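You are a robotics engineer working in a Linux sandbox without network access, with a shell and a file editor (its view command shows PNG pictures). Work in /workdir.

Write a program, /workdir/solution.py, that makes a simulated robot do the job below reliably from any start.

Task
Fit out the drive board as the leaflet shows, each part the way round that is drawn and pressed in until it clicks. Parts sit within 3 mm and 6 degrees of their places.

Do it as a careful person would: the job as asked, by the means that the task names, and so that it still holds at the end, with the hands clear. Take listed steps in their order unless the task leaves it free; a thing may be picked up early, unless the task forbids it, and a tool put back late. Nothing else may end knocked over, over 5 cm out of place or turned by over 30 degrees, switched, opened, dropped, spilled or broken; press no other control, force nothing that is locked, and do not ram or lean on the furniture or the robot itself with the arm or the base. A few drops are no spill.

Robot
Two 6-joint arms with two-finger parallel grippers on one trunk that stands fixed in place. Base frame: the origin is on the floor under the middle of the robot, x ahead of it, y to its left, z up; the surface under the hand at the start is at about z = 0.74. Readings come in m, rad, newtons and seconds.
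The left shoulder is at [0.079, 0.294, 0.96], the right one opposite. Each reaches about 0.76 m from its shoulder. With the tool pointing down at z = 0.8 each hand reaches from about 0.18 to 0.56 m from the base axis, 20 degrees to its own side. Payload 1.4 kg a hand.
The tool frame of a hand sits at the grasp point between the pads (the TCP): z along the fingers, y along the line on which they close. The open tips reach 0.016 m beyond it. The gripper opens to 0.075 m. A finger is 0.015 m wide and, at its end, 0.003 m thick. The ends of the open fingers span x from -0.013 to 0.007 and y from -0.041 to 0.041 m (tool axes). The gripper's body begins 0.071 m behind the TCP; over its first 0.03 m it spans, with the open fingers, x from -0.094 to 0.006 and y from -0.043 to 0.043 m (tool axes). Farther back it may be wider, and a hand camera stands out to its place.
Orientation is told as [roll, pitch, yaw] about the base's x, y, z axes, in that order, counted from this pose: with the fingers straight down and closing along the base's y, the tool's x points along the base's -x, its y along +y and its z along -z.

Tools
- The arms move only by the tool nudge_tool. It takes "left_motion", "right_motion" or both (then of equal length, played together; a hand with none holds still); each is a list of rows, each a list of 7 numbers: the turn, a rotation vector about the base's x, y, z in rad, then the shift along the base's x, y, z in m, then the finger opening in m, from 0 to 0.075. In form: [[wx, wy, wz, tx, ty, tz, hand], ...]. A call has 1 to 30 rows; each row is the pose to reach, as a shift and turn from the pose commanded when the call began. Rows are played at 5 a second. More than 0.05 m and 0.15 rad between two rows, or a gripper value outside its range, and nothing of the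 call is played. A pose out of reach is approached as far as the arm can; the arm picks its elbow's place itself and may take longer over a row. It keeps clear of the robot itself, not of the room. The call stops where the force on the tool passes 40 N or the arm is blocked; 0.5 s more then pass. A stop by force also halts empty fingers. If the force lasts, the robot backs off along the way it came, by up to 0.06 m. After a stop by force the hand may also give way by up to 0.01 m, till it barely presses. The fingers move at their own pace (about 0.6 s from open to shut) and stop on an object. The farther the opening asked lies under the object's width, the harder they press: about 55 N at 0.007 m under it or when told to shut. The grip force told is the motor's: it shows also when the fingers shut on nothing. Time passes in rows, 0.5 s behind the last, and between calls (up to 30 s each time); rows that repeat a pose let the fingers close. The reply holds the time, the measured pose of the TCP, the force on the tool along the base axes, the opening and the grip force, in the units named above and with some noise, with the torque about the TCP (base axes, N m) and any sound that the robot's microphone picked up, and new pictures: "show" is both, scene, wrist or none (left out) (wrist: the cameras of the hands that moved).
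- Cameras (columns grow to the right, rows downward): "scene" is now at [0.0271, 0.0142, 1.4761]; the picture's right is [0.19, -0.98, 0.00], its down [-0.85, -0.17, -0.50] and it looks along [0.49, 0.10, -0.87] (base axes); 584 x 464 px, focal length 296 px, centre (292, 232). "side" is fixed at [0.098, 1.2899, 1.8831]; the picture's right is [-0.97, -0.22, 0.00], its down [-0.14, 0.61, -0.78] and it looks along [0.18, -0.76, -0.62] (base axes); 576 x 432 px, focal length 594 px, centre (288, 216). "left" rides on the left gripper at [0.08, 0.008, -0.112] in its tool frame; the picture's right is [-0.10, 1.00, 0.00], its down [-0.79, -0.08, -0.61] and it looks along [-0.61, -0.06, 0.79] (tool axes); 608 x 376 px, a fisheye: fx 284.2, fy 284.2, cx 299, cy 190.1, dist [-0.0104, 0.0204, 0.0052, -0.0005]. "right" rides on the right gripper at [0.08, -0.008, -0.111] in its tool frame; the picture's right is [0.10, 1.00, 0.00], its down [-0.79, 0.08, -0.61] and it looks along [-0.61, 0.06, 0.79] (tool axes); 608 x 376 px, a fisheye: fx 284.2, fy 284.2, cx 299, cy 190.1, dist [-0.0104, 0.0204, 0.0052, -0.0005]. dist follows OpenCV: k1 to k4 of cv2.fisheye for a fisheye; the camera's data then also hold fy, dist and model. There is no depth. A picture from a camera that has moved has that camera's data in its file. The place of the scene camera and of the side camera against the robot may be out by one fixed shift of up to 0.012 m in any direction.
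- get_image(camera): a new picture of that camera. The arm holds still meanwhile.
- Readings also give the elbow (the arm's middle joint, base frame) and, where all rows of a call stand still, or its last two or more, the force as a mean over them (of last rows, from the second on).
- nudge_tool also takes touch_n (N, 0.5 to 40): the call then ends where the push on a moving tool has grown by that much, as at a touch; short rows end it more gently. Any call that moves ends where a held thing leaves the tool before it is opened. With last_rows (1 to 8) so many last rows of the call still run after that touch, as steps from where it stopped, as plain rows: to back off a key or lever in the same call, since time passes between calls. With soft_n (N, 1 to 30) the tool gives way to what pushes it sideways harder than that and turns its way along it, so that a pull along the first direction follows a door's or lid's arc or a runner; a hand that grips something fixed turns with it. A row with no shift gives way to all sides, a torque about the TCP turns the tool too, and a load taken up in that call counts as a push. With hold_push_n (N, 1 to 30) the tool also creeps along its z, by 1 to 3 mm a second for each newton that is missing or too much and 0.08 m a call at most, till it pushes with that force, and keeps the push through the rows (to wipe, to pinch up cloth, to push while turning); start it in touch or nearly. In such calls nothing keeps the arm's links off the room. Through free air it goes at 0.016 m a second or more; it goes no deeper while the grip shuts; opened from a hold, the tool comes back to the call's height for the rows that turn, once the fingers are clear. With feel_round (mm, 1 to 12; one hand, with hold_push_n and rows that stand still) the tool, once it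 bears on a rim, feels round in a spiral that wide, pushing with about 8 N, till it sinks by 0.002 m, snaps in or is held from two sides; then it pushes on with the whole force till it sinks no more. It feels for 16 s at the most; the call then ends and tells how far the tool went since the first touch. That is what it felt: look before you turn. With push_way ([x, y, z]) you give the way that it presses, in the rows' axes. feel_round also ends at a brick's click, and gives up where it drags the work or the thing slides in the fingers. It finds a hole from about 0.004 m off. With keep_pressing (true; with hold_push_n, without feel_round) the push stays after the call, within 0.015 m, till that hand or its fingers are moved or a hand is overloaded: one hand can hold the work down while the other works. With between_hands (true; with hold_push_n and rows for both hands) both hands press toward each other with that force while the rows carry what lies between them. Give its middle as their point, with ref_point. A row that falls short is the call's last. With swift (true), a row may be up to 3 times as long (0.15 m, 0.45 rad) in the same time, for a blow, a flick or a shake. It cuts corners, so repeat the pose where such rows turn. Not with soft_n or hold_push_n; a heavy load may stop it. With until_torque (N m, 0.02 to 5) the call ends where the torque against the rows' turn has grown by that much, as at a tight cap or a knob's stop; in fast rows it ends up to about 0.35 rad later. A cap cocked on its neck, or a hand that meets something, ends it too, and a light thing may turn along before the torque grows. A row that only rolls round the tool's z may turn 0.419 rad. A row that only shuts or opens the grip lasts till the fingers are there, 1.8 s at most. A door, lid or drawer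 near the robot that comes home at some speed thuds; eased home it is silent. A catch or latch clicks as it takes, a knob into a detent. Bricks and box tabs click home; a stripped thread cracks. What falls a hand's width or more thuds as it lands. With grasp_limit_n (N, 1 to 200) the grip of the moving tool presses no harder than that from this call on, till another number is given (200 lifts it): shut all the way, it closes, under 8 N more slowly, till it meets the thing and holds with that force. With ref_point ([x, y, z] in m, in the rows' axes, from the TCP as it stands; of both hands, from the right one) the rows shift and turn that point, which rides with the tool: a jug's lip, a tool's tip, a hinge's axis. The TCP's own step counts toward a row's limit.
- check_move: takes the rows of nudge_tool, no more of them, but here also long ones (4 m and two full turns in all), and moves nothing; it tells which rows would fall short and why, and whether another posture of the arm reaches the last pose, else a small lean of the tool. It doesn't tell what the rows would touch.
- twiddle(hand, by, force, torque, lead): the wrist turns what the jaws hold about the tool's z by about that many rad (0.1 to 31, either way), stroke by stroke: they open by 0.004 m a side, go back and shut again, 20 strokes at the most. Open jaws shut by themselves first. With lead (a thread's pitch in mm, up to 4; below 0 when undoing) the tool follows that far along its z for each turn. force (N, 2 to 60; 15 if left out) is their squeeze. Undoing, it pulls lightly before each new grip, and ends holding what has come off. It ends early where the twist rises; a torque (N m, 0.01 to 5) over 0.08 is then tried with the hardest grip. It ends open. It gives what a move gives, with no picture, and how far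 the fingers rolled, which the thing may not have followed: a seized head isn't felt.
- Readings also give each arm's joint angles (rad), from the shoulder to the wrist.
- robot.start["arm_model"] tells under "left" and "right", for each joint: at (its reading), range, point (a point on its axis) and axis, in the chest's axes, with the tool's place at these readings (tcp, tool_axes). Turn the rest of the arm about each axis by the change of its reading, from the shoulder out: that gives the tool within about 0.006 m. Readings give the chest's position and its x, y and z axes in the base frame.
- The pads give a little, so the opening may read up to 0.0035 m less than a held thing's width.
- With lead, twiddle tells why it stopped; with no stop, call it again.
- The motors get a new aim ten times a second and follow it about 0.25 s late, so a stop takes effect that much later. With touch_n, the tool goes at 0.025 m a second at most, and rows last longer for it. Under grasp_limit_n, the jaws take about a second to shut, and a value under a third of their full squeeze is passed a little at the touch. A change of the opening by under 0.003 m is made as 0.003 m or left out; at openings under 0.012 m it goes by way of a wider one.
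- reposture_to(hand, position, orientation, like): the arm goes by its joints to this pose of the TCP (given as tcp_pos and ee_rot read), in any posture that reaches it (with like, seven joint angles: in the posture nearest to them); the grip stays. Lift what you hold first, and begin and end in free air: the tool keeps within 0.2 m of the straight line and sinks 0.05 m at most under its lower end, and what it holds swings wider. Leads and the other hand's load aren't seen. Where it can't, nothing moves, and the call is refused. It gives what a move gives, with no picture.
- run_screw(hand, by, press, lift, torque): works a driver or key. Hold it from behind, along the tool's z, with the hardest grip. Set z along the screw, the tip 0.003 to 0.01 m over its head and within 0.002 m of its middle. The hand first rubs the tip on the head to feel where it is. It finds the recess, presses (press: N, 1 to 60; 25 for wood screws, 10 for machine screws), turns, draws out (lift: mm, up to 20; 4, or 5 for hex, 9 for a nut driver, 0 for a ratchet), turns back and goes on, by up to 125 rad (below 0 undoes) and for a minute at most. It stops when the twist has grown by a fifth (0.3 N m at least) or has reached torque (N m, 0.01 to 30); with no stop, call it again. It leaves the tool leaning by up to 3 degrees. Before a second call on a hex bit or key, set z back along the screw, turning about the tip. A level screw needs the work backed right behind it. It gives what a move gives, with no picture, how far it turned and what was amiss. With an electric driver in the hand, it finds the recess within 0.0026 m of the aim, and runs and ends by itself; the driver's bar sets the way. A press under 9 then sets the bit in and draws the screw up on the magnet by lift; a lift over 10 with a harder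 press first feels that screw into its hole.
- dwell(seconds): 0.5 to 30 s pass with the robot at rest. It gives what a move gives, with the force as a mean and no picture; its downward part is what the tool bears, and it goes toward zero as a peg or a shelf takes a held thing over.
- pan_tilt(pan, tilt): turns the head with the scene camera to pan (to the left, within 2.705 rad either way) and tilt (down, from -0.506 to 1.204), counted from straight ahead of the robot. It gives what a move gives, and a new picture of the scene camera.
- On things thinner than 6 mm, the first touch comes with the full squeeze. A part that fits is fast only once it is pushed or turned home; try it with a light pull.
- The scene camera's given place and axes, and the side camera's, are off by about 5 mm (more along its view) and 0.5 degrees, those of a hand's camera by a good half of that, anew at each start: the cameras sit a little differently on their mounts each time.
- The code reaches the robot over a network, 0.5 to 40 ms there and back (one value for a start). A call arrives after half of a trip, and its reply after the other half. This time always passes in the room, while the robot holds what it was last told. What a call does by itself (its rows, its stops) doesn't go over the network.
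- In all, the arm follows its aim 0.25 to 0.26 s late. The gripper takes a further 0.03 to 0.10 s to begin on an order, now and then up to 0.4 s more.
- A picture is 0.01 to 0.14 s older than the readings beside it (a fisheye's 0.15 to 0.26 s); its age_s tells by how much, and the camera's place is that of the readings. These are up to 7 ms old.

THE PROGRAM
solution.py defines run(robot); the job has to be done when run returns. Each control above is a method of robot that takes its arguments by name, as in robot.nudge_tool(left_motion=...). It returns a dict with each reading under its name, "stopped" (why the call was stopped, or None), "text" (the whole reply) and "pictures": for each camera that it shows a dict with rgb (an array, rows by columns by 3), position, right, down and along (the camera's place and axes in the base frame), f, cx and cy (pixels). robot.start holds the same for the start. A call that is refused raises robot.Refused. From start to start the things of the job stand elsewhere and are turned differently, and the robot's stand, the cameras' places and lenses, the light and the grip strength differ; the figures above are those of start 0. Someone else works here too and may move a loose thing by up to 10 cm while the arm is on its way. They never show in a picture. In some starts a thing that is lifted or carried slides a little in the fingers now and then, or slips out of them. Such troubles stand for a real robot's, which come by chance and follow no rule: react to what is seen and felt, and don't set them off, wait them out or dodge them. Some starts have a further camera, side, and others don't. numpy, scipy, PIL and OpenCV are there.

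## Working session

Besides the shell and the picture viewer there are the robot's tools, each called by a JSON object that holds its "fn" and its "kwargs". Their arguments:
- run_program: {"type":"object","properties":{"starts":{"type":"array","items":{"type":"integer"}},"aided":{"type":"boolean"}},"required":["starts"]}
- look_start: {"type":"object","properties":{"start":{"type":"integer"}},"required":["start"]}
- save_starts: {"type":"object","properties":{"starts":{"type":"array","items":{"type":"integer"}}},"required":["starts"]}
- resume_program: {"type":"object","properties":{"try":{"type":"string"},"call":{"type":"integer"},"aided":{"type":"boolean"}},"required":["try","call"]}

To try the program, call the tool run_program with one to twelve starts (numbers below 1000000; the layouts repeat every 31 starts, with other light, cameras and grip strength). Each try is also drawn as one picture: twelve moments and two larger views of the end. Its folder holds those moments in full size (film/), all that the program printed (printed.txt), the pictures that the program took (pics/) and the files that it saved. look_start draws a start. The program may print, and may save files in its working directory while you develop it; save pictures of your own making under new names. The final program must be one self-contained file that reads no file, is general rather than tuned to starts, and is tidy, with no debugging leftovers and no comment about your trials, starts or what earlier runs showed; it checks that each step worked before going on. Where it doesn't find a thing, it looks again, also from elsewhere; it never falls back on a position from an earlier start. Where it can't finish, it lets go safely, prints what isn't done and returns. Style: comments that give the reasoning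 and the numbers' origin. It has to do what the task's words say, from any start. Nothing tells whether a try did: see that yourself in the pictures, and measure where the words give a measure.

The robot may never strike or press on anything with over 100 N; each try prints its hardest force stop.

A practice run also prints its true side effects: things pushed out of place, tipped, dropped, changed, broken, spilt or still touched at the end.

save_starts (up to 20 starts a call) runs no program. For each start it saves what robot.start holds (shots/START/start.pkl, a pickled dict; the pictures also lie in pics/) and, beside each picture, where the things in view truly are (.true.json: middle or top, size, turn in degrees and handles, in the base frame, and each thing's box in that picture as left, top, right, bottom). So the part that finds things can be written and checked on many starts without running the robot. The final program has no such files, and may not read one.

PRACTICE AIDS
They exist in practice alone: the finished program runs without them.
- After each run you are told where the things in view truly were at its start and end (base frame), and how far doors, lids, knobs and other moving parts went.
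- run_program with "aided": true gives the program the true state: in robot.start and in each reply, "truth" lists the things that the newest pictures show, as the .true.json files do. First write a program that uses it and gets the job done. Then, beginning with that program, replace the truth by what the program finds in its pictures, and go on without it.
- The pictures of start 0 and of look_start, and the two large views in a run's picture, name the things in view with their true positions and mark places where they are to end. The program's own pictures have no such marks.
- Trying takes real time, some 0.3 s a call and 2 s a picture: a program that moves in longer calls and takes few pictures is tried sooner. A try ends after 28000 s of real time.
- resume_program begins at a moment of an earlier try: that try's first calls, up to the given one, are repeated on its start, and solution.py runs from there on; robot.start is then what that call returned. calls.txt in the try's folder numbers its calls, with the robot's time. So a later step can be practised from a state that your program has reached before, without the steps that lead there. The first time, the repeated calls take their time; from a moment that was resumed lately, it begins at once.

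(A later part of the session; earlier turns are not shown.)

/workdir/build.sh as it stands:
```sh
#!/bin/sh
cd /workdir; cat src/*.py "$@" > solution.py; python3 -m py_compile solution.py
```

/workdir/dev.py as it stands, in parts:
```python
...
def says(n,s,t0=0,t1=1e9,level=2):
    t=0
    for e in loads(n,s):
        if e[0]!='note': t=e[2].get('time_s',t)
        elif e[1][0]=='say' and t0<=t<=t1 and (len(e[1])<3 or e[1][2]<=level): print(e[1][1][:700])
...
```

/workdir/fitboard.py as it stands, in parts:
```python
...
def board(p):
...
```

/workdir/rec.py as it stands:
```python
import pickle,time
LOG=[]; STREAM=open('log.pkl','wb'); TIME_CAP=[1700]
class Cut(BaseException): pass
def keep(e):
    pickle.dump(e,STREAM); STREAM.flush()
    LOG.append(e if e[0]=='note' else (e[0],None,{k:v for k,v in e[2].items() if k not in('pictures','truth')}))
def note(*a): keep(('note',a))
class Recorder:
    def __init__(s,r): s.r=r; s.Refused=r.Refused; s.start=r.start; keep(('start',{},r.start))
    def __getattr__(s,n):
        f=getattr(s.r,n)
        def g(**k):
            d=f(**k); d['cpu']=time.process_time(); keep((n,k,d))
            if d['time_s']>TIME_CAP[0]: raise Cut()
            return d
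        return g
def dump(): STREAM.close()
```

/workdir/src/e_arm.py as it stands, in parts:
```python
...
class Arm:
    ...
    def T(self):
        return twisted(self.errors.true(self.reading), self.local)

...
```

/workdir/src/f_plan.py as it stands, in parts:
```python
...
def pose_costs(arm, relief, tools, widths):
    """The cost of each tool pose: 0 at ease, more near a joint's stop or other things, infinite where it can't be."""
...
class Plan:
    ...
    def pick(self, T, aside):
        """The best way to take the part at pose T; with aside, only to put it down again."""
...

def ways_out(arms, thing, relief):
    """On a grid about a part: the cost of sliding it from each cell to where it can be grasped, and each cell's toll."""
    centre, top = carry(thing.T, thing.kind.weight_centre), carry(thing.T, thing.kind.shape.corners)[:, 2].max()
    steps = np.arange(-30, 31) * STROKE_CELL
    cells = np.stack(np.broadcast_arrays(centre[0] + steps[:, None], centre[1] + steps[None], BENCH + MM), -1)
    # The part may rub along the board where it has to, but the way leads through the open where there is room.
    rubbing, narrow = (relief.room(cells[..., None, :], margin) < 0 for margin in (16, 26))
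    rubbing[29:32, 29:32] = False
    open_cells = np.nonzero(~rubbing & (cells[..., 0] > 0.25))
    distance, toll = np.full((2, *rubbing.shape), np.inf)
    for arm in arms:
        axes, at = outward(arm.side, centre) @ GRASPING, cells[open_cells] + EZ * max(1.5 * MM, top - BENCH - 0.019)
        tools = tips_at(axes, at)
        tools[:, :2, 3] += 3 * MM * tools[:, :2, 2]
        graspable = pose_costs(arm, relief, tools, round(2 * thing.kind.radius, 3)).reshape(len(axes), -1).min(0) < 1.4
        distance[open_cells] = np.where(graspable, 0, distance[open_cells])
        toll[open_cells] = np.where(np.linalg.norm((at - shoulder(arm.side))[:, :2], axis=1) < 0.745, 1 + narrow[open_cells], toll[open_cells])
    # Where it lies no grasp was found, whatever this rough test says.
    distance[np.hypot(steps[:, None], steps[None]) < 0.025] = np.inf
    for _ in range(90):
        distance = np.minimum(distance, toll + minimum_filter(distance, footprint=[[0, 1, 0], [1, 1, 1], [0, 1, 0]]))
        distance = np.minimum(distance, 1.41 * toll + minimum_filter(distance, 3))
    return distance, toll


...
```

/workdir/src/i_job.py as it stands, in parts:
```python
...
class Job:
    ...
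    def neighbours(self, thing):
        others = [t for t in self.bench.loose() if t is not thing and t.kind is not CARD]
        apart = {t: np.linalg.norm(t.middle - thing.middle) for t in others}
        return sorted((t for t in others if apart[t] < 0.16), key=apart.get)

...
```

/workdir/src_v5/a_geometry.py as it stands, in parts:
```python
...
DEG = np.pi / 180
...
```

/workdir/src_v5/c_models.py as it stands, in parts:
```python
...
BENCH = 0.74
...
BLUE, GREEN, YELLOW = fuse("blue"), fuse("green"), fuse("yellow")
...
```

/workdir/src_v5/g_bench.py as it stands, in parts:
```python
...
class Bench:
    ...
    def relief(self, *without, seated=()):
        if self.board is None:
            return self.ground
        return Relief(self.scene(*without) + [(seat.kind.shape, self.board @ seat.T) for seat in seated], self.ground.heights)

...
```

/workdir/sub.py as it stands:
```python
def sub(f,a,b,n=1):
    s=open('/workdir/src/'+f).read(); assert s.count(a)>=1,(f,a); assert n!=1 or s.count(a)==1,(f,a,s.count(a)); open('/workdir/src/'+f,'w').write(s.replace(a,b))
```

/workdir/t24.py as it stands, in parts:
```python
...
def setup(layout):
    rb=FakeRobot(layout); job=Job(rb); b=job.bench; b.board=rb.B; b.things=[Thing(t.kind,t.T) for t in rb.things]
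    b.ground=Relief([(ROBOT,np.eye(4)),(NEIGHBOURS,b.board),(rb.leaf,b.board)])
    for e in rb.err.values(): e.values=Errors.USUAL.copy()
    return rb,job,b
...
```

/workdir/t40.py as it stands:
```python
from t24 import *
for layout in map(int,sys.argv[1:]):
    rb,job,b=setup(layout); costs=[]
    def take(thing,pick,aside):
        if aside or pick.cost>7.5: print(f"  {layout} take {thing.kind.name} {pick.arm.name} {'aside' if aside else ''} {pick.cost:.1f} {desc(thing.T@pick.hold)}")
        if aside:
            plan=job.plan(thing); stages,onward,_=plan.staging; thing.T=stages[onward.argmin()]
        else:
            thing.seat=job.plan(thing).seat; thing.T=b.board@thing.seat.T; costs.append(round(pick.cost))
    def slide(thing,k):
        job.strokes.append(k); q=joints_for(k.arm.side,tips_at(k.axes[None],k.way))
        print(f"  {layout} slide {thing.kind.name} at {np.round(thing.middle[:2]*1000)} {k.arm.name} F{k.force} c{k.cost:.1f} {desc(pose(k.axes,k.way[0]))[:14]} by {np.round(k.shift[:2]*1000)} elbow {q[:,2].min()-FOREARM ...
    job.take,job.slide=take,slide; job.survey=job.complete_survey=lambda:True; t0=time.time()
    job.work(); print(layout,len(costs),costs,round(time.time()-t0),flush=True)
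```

```bash
cd /workdir && cat t24.py dev.py 2>/dev/null | head -80; diff src/f_plan.py src_v5/f_plan.py | head -150; time python3 t40.py 2 | grep -v "fake lacks"
```

```text
from fake import *
def setup(layout):
    rb=FakeRobot(layout); job=Job(rb); b=job.bench; b.board=rb.B; b.things=[Thing(t.kind,t.T) for t in rb.things]
    b.ground=Relief([(ROBOT,np.eye(4)),(NEIGHBOURS,b.board),(rb.leaf,b.board)])
    for e in rb.err.values(): e.values=Errors.USUAL.copy()
    return rb,job,b
def put(rb,arm,T):
    rb.read[arm.name]=rb.cmd[arm.name]=arm.errors.reading_for(T); arm.take(rb.reply()); arm.aim=arm.reading
def desc(t): return f"lean {np.arccos(np.clip(-t[2,2],-1,1))/DEG:.0f} az {np.arctan2(t[1,2],t[0,2])/DEG:.0f} close {np.round(t[:3,1],1)} at {np.round(t[:3,3]*1000)}"
if __name__=='__main__':
  import __main__
  for layout in map(int,sys.argv[1:]):
    rb,job,b=setup(layout); rng=np.random.default_rng(0); rb.nudge_tool=lambda **k: rb.reply()
    for seat in SEATS:
        thing=next(t for t in b.loose() if t.kind is seat.kind); b.take(thing); plan=job.plan(thing); H=plan.holds
        ks=np.argwhere(plan.seated<plan.seated.min()+1.2); txt=''
        for k,n in ks[rng.permutation(len(ks))[:4]]:
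            arm=job.arms[k]; arm.load,arm.hold,arm.width,arm.meant=thing,H.T[n],H.width[n],n; rb.w[arm.name]=arm.width; rb.w[arm.other.name]=.075
            _,goal=plan.seat_pose(arm); mouth=shifted(goal,EZ*seat.depth)
            put(rb,arm,shifted(mouth,.025*EZ)@arm.hold); put(rb,arm.other,parking(arm.other.side))
            res=[]; ov,ot=viewpoint,travel
            def vp(*a):
                res.append('novp'); r=ov(*a); res[-1]=r; return r
            g=Job.post_watcher.__globals__; g['viewpoint']=vp; Arm.follow=lambda *a,**k:None
            r=job.post_watcher(arm,mouth); g['viewpoint']=ov
            if r:
                eye=((res[0]@arm.other.mount)-mouth)[:3,3]; own=((mouth@arm.hold@arm.mount)-mouth)[:3,3]
                txt+=f" ok d{np.linalg.norm(eye)*1000:.0f} a{np.arccos(unit(eye)@unit(own))/DEG:.0f} e{np.arcsin(unit(eye)[2])/DEG:.0f} |"
            else: txt+=f" {'NOVP' if isinstance(res[0],str) else 'NOWAY'} {arm.name} {desc(arm.T)} |"
            arm.load=None
        print(seat.name,txt,flush=True)
        thing.T,thing.seat=b.board@seat.T,seat; b.things.append(thing)
import os
os.environ['OMP_NUM_THREADS']=os.environ['OPENBLAS_NUM_THREADS']='1'
import glob,pickle,time,sys
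for _f in sorted(glob.glob('/workdir/src/*.py')): exec(compile(open(_f).read(),_f,'exec'))
from mont import mont
from truths import truth
np.set_printoptions(precision=2,suppress=True,linewidth=200)
def load(n,name='log.pkl'): return pickle.load(open(glob.glob(f'/workdir/runs/{n:03d}_*/{name}')[0],'rb'))
def pic(d): return list(d['pictures'].values())[0]
def overlay(view,items,others=(),f=3,box=None,pad=14,gamma=.75):
    im=(255*(np.clip(view.rgb,0,255)/255)**gamma).astype(np.uint8)[...,::-1]
    Es=[Edges(view,s,T,others,2) for s,T in items]
    if box is None:
        uv=np.vstack([view.project(carry(T,s.corners)) for s,T in items]); box=(*(uv.min(0)-pad),*(uv.max(0)+pad))
    x0,y0,x1,y1=[int(v) for v in np.clip(box,0,[im.shape[1]-8,im.shape[0]-8,im.shape[1],im.shape[0]])]
    x1=max(x1,x0+8); y1=max(y1,y0+8)
    if f>20: f=f/max(x1-x0,y1-y0)
    im=cv2.resize(np.ascontiguousarray(im[y0:y1,x0:x1]),None,fx=f,fy=f,interpolation=cv2.INTER_CUBIC)
    for E,(s,T) in zip(Es,items):
        if not len(E.uv): continue
        w=E.match(T,1.)[1]
        for u,a in zip(E.uv,w):
            q=((u-[x0,y0]+.5)*f-.5)
            cv2.circle(im,(int(q[0]*8),int(q[1]*8)),8,(255,255,0) if a>.3 else (255,0,255),-1,cv2.LINE_AA,3)
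    return im
R0=np.diag([-1.,1,-1])
def tool(d,h): return pose(Rotation.from_euler('xyz',d[h+'_ee_rot']).as_matrix()@R0,d[h+'_tcp_pos'])
def start(s): return pickle.load(open(f'/workdir/shots/{s}/start.pkl','rb'))
MOUNT0={'left':pose(Rotation.from_matrix([[-0.0975, -0.7867, -0.6096], [0.9952, -0.077, -0.0599], [0.0002, -0.6125, 0.7905]]).as_matrix(),[.0801,.00785,-.1111]),'right':pose(Rotation.from_matrix([[0.0974, -0.7868, -0.6095], [0.9952, 0.0771, 0.0595], [0.0002, -0.6124, 0.7905]]).as_matrix(),[.0801,-.00785,-.1107])}
def mount_of(ds,h):
    vs=[View(d['pictures'][h],MOUNT0[h]) for d in ds]
    f=fit_edges(vs,both_fingers(.075),np.eye(4),stiffness(.05,3),(),(12,6,3))
    return inverse(f.T)@MOUNT0[h]
def hview(d,h,M,T=None):
    v=View(d['pictures'][h],T); v.hand=seen_hand(inverse(M),d[h+'_width']); return v
@functools.lru_cache(1)
def loads(n,s,name='log.pkl'):
    f=open(f'/workdir/runs/{n:03d}_start{s}/{name}','rb'); L=[pickle.load(f)]
    if isinstance(L[0],list): return L[0]
    while True:
        try: L.append(pickle.load(f))
        except Exception: return L
KINDS={k.name:k for k in (TRAY,HOLDER,CARD,RED,PURPLE,BLUE,GREEN,YELLOW,JUMPER,RELAY,STAND)}
U=np.array([DEG]*3+[MM]*3)
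def ilooks(n,s,t0=0,t1=1e9,want=None):
    L=loads(n,s)
    for i,e in enumerate(L):
        if e[0]=='note' and e[1][0]=='look':
54c54
<     def room(self, points, margin, bench=True):
---
>     def room(self, points, margin):
62,63c62
<         below = self.grown[margin][i // cell, j // cell]
<         return (points[..., 2] - (below if bench else below * (below > BENCH + MM))).min(-1, initial=1)
---
>         return (points[..., 2] - self.grown[margin][i // cell, j // cell]).min(-1, initial=1)
351,353c350
< # The force (N) with which the tips bear down: on the top of a part that they draw along, and beside one that they push,
< # where it only keeps them as low as they can get.
< DRAWING, PUSHING = 5, 1
---
> DRAWING = 5  # the force (N) on the top of a part that is drawn along
378c375
<     ease = arm.ease(tools, 1.3 * LEAST_BEND)
---
>     ease = arm.ease(tools) + 0.13
381c378
<     bare, ample = (np.minimum(relief.room(tips, m, bench=False), relief.room(rest, 2 * m) - m * MM) for m in (0, 3))
---
>     bare, ample = (np.minimum(relief.room(tips, margin), relief.room(rest, 2 * margin) - margin * MM) for margin in (0, 3))
421c418
<     """Where the tips could move a part, the best first: the point, the force, some attitudes and a price for each.
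---
>     """Where the tips could move a part, the best first: cost, point, force (N) and the attitudes that suit.
423c420,421
<     They push it from the side, as low as can be and just past its middle, or draw it along by its top.
---
>     They draw it along by its top, or push it with no force from above, as low as can be and just past its middle.
>     Attitudes within 25 degrees of one that has failed here are left out.
427,428c425
<     found = [(2 * z / (top - BENCH), np.r_[centre[:2], BENCH + z] + 3 * MM * towards[:, 0], PUSHING)
<              for z in (0.001, 0.005, 0.011, 0.017) if BENCH + z < top - 0.004]
---
>     found = [(z / 0.01, np.r_[centre[:2], BENCH + z] + 3 * MM * towards[:, 0], 0) for z in (0.005, 0.011, 0.017) if BENCH + z < top - 0.007]
433c430
<             found.append((3 + np.linalg.norm(offset) / 0.005 + (top - BENCH) / 0.005, point + 2 * MM * towards[:, 0], DRAWING))
---
>             found.append((np.linalg.norm(offset) / 0.005 + (top - BENCH) / 0.008, point + 2 * MM * towards[:, 0], DRAWING))
436c433
<         prices = price + np.where(ON_PADS | (force == PUSHING), 0, np.inf)
---
>         costs = stroke_costs(arm, relief, axes, point[None])[:, 0] + np.where(ON_PADS | (not force), 0, np.inf)
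438,442c435,437
<             if stroke.force == force:
<                 prices += 1 + 3 * (stroke.arm is arm) * are_alike(axes, stroke.axes, 25)
<         costs = prices + 2 * stroke_costs(arm, relief, axes, point[None])[:, 0]
<         order = np.argsort(costs)[:min(40, np.isfinite(costs).sum())]
<         rated.append((costs.min(), point, force, axes[order], prices[order]))
---
>             costs[are_alike(axes, stroke.axes, 25) & (stroke.arm is arm and stroke.force == force)] = np.inf
>         order = np.argsort(costs)[:40]
>         rated.append((price + 2 * costs.min(), price, point, force, axes[order[costs[order] < np.inf]]))
451c446
<     best, failed = Stroke(np.inf), [stroke for stroke in earlier if np.linalg.norm(stroke.origin - thing.middle) < 0.012]
---
>     best, failed = Stroke(np.inf), [stroke for stroke in earlier if np.linalg.norm(stroke.origin - thing.middle) < 0.01]
458,463c453,457
<             draws = [option for option in options if option[1] == DRAWING and ((corners - option[0]) @ heading).max() > 0.8 * height]
<             for point, force, axes, prices in [option for option in options if option[1] == PUSHING] + draws[:3]:
<                 # A pushed part turns off the tips after some 60 mm. A drawn one stays behind every other time.
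<                 pushes = force == PUSHING
<                 most, likely = (8, left) if pushes else (5 if height > 0.017 else 17, (left + left[0]) / 2)
<                 ends = [end for end in range(3, most + 1) if likely[end] < min(left[0], best.cost - prices.min())]
---
>             draws = [option for option in options if option[2] and ((corners - option[1]) @ heading).max() > 0.8 * height]
>             for price, point, force, axes in draws[:3] + [option for option in options if not option[2]]:
>                 # A pushed part turns off the tips after some 60 mm, and a tall one may roll over under them.
>                 most = 8 if not force else 5 if height > 0.017 else 17
>                 ends = [end for end in range(3, most + 1) if left[end] < min(left[0], best.cost - price)]
466c460
<                 way = point + STROKE_CELL * np.arange(-RUN_UP * pushes, ends[-1] + 1)[:, None] * heading
---
>                 way = point + STROKE_CELL * np.arange(0 if force else -RUN_UP, ends[-1] + 1)[:, None] * heading
468c462
<                 if pushes:
---
>                 if not force:
470,471c464
<                     tips = carry_all(tips_at(axes, way[:RUN_UP]), SHUT_TIPS)
<                     clear = own.room(tips, 4, bench=False).reshape(len(axes), -1) > 2 * MM
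---
>                     clear = own.room(carry_all(tips_at(axes, way[:RUN_UP]), SHUT_TIPS), 3).reshape(len(axes), -1) > 2 * MM
475,476c468,469
<                     span = slice(firsts[k], firsts[k] + end + 1 + pushes)
<                     cost = costs[k, span].max() + costs[k, span].mean() + likely[end] + prices[k]
---
>                     span = slice(firsts[k], firsts[k] + end + 1 + (not force))
>                     cost = costs[k, span].max() + costs[k, span].mean() + left[end] + price
  2 slide yellow fuse at [622. 182.] left F1 c2.4 lean 30 az -1  by [ 0. 32.] elbow 0.69 after 0
  2 slide yellow fuse at [622. 214.] left F1 c2.4 lean 30 az 2 c by [ -0. -32.] elbow 0.82 after 0
  2 slide yellow fuse at [622. 182.] left F1 c3.6 lean 20 az -31 by [ 0. 32.] elbow 0.54 after 0
  2 slide yellow fuse at [622. 214.] left F1 c3.5 lean 20 az -48 by [ -0. -32.] elbow 0.60 after 0
  2 slide yellow fuse at [622. 182.] left F1 c4.7 lean 20 az -1  by [ 0. 32.] elbow 0.66 after 0
  2 slide yellow fuse at [622. 214.] left F1 c4.5 lean 20 az 22  by [ -0. -32.] elbow 0.58 after 0
  2 slide yellow fuse at [622. 182.] left F1 c6.0 lean 38 az -61 by [ 0. 32.] elbow 0.65 after 0
  2 slide yellow fuse at [622. 214.] left F1 c5.7 lean 20 az -18 by [ -0. -32.] elbow 0.84 after 0
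  2 slide yellow fuse at [622. 182.] left F1 c7.6 lean 38 az -61 by [ 0. 32.] elbow 0.98 after 0
  2 slide yellow fuse at [622. 214.] left F1 c6.7 lean 20 az -8  by [ -0. -32.] elbow 0.57 after 0
  2 slide yellow fuse at [622. 182.] left F5 c8.3 lean 30 az -1  by [ 0. 32.] elbow 0.78 after 0
  2 slide yellow fuse at [622. 214.] left F1 c7.8 lean 38 az -58 by [ -0. -32.] elbow 0.71 after 0
  2 slide yellow fuse at [622. 182.] left F1 c8.7 lean 30 az -1  by [ 0. 32.] elbow 0.88 after 0
  2 slide yellow fuse at [622. 214.] left F5 c8.0 lean 44 az -38 by [ 0. 32.] elbow 1.02 after 0
  2 take yellow fuse left aside 7.3 lean 38 az 48 close [-0.7  0.7  0. ] at [621. 245. 759.]
  2 slide relay at [619.  45.] left F1 c4.3 lean 38 az -34 by [ 6. 23.] elbow 0.73 after 0
  2 take relay left aside 9.8 lean 42 az 4 close [-0.1  1.   0. ] at [619.  68. 763.]
2 13 [3, 1, 1, 1, 1, 1, 1, 7, 3, 3, 0, 3, 6] 426
real	7m8.225s
user	6m36.058s
sys	0m23.569s
```

```bash
cd /workdir && cat > t64.py <<'EOF'
from t24 import *
rb,job,b=setup(int(sys.argv[1]))
for t in b.things: print(t.kind.name, np.round(t.middle*1000), np.round(t.T[2,:3],1), np.round(np.arctan2(t.T[1,:3],t.T[0,:3])/DEG))
print('board',np.round(b.board[:3,3]*1000))
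t=next(t for t in b.things if t.kind is YELLOW)
t0=time.time()
for others in [[]]+[[n] for n in job.neighbours(t)]:
    plan=job.plan(t,b.relief(t,*others)); print([o.kind.name for o in others], plan.pick(t.T,True).cost, plan.pick(t.T,False).cost, round(time.time()-t0))
for n in job.neighbours(t): print(n.kind.name, job.plan(n).pick(n.T,True).cost)
R=b.relief()
h=R.heights[300:900,500:1400]; im=cv2.applyColorMap(np.uint8(np.clip((h-BENCH)/0.06,0,1)**.5*255),cv2.COLORMAP_JET)[::-1,::-1]
cv2.imwrite('v/relief.png',im)
EOF
python3 t64.py 2 | grep -v "fake lacks"
```

```text
processor card [ 513. -106.  776.] [0. 0. 1.] [-2. 88.  0.]
red driver [289. 305. 755.] [0. 0. 1.] [-7. 83.  0.]
red driver [429. -81. 755.] [0. 0. 1.] [ 31. 121.   0.]
red driver [272. -40. 755.] [0. 0. 1.] [  91. -179.    0.]
purple driver [ 349. -169.  753.] [0. 0. 1.] [ 115. -155.    0.]
purple driver [625. 358. 753.] [0. 0. 1.] [ 104. -166.    0.]
purple driver [321. 134. 753.] [0. 0. 1.] [ 147. -123.    0.]
yellow fuse [622. 182. 745.] [0. 1. 0.] [ 138. -132.   48.]
green fuse [340.  37. 745.] [0. 1. 0.] [  9.  99. -81.]
blue fuse [553. 289. 745.] [0. 1. 0.] [179. -91.  89.]
relay [ 417. -147.  754.] [0. 1. 0.] [ 86. 176.  -4.]
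relay [619.  45. 754.] [0. 1. 0.] [172. -98.  82.]
loop jumper [300. 203. 747.] [0. 1. 0.] [ 100. -170.   10.]
card stand [ 516. -106.  748.] [0. 0. 1.] [-2. 88.  0.]
fuse holder [498. 320. 750.] [0. 0. 1.] [-1. 89.  0.]
scrap tray [ 455. -260.  754.] [0. 0. 1.] [ 0. 90.  0.]
board [502. 110. 768.]
[] inf inf 4
['blue fuse'] inf inf 6
['relay'] inf inf 8
blue fuse 7.237702056871485
relay inf
```

View /workdir/v/relief.png

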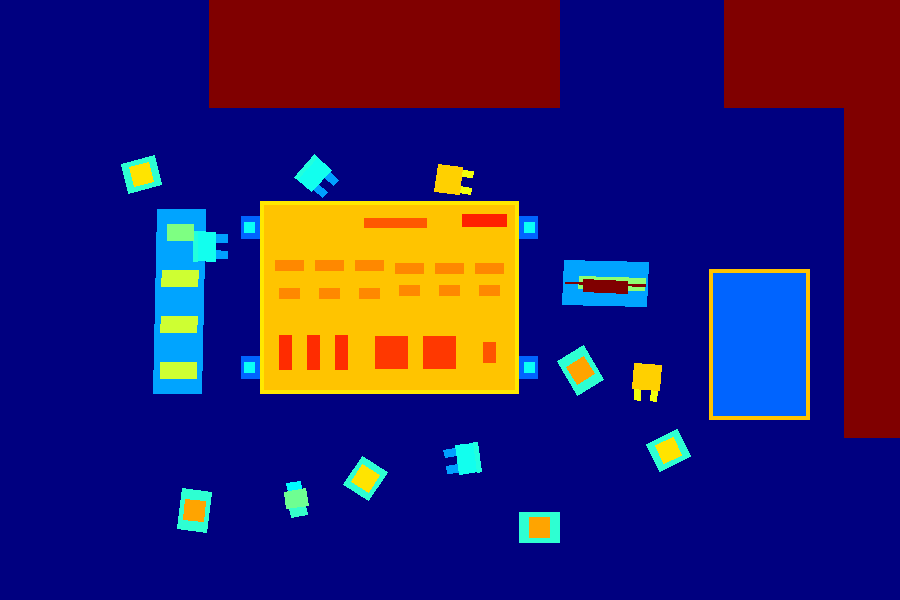

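```bash
cd /workdir && python3 - <<'EOF'
from sub import sub
sub('f_plan.py','''def ways_out(arms, thing, relief):''','''def ways_out(arms, thing, relief, earlier):''')
sub('f_plan.py','''        graspable = pose_costs(arm, relief, tools, round(2 * thing.kind.radius, 3)).reshape(len(axes), -1).min(0) < 1.4
        distance[open_cells] = np.where(graspable, 0, distance[open_cells])
''','''        # The part turns as it slides, so a place is the better the more ways a hand can get at it there.
        ways = (pose_costs(arm, relief, tools, round(2 * thing.kind.radius, 3)).reshape(len(axes), -1) < 1.4).sum(0)
        distance[open_cells] = np.minimum(distance[open_cells], np.where(ways, 4 * np.exp(-ways / 3), np.inf))
''')
sub('f_plan.py','''    # Where it lies no grasp was found, whatever this rough test says.
    distance[np.hypot(steps[:, None], steps[None]) < 0.025] = np.inf
''','''    # Where it lies, and where the earlier strokes began, no grasp was found, whatever this rough test says.
    for place in [centre] + [stroke.origin for stroke in earlier]:
        distance[np.linalg.norm((cells - place)[..., :2], axis=-1) < 0.025] = np.inf
''')
sub('f_plan.py','''ways_out(arms, thing, relief)
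    best''','''ways_out(arms, thing, relief, earlier)
    best''')
EOF
(timeout 560 python3 t40.py 2 3 5 9 | grep -v "fake lacks" > /tmp/a.txt &  timeout 560 python3 t40.py 15 25 27 16 22| grep -v "fake lacks" > /tmp/b.txt; wait); cat /tmp/a.txt /tmp/b.txt
```

```text
  2 slide yellow fuse at [622. 182.] left F1 c5.3 lean 30 az -1  by [ 0. 32.] elbow 0.69 after 0
  2 slide yellow fuse at [622. 214.] left F1 c4.4 lean 30 az 2 c by [ 0. 32.] elbow 0.77 after 0
  2 take yellow fuse left aside 7.3 lean 38 az 48 close [-0.7  0.7  0. ] at [621. 245. 759.]
  2 slide relay at [619.  45.] left F1 c7.1 lean 38 az -34 by [ 6. 23.] elbow 0.73 after 0
  2 take relay left aside 9.8 lean 42 az 4 close [-0.1  1.   0. ] at [619.  68. 763.]
2 13 [3, 1, 1, 1, 1, 1, 1, 7, 3, 3, 0, 3, 6] 119
  3 slide blue fuse at [678.  65.] left F1 c7.4 lean 48 az -61 by [ 0. 64.] elbow 0.43 after 0
  3 take blue fuse left  10.0 lean 44 az 2 close [-0.  1.  0.] at [673. 129. 759.]
  3 take loop jumper left  10.9 lean 48 az -27 close [0.5 0.9 0. ] at [708. 170. 758.]
3 13 [3, 1, 1, 1, 1, 1, 1, 10, 5, 4, 4, 3, 11] 35
  5 slide relay at [667.  66.] left F1 c8.8 lean 38 az -41 by [12. 46.] elbow 0.58 after 0
  5 take relay left aside 8.1 lean 42 az -15 close [0.3 1.  0. ] at [674. 114. 763.]
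  5 take blue fuse left  9.7 lean 30 az -23 close [ 0.3  0.9 -0. ] at [638. 170. 763.]
  5 take green fuse left  8.2 lean 48 az -31 close [ 0.5  0.9 -0. ] at [711. 217. 760.]
5 13 [4, 1, 1, 1, 2, 2, 3, 10, 8, 3, 1, 3, 4] 43
  9 slide yellow fuse at [755. 168.] left F1 c6.6 lean 57 az -30 by [-40.  40.] elbow 0.40 after 0
  9 slide green fuse at [722.  98.] left F1 c8.2 lean 54 az -27 by [-24.  42.] elbow 0.25 after 0
  9 take green fuse left aside 9.1 lean 52 az -50 close [0.8 0.6 0. ] at [688. 152. 759.]
  9 slide relay at [719.  28.] left F1 c20.4 lean 52 az -33 by [17. 62.] elbow 0.42 after 0
  9 slide relay at [736.  90.] left F1 c10.0 lean 54 az -38 by [-17.  62.] elbow 0.42 after 0
  9 take yellow fuse left  13.6 lean 48 az -26 close [0.5 0.9 0. ] at [709. 210. 760.]
9 13 [5, 2, 3, 2, 2, 3, 5, 4, 4, 14, 4, 7, 5] 92
  15 slide yellow fuse at [618. -62.] right F1 c5.6 lean 44 az 53  by [ 6. 23.] elbow 0.77 after 0
  15 slide yellow fuse at [624. -39.] right F1 c8.7 lean 44 az 45  by [ -0. -64.] elbow 0.70 after 0
  15 take blue fuse left  9.0 lean 26 az -81 close [1.  0.2 0. ] at [584. 217. 760.]
15 13 [4, 1, 1, 1, 1, 1, 2, 9, 5, 7, 3, 3, 4] 66
  25 slide loop jumper at [683. -17.] right F1 c19.4 lean 48 az 44  by [ 0. 64.] elbow 0.44 after 0
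  25 take loop jumper left  11.8 lean 48 az -30 close [ 0.5  0.9 -0. ] at [682.  48. 761.]
25 13 [3, 1, 1, 5, 1, 2, 4, 3, 3, 3, 3, 4, 12] 23
  27 slide blue fuse at [683. -69.] right F1 c15.0 lean 38 az 11  by [ -0. -64.] elbow 0.33 after 0
  27 slide blue fuse at [ 683. -133.] right F1 c23.0 lean 30 az 25  by [ 17. -62.] elbow 0.34 after 0
  27 take blue fuse right  8.9 lean 48 az 31 close [-0.5  0.9  0. ] at [ 694. -198.  760.]
27 13 [3, 1, 5, 4, 2, 1, 4, 9, 3, 3, 3, 4, 3] 24
  16 slide relay at [677.  -1.] right F1 c14.3 lean 44 az 56  by [ 17. -62.] elbow 0.36 after 0
  16 take blue fuse left  8.4 lean 40 az -0 close [0. 1. 0.] at [615. 279. 762.]
16 13 [6, 1, 1, 2, 2, 2, 5, 8, 6, 3, 3, 5, 5] 35
  22 slide yellow fuse at [ 678. -109.] right F1 c12.1 lean 44 az 38  by [ 12. -46.] elbow 0.48 after 0
  22 take yellow fuse right  9.9 lean 50 az 44 close [-0.7  0.7  0. ] at [ 690. -156.  758.]
  22 take relay right  10.3 lean 54 az 21 close [-0.4  0.9  0. ] at [ 740. -258.  768.]
22 13 [4, 1, 1, 4, 2, 3, 4, 4, 4, 10, 3, 10, 4] 37
```

```bash
cd /workdir && cp -r src src_v6 && ./build.sh rec.py dbg.py && df -h /workdir | tail -1 && du -sh runs
```

```text
/dev/vda        252G   11G   71G  14% /
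8.2G	runs
```

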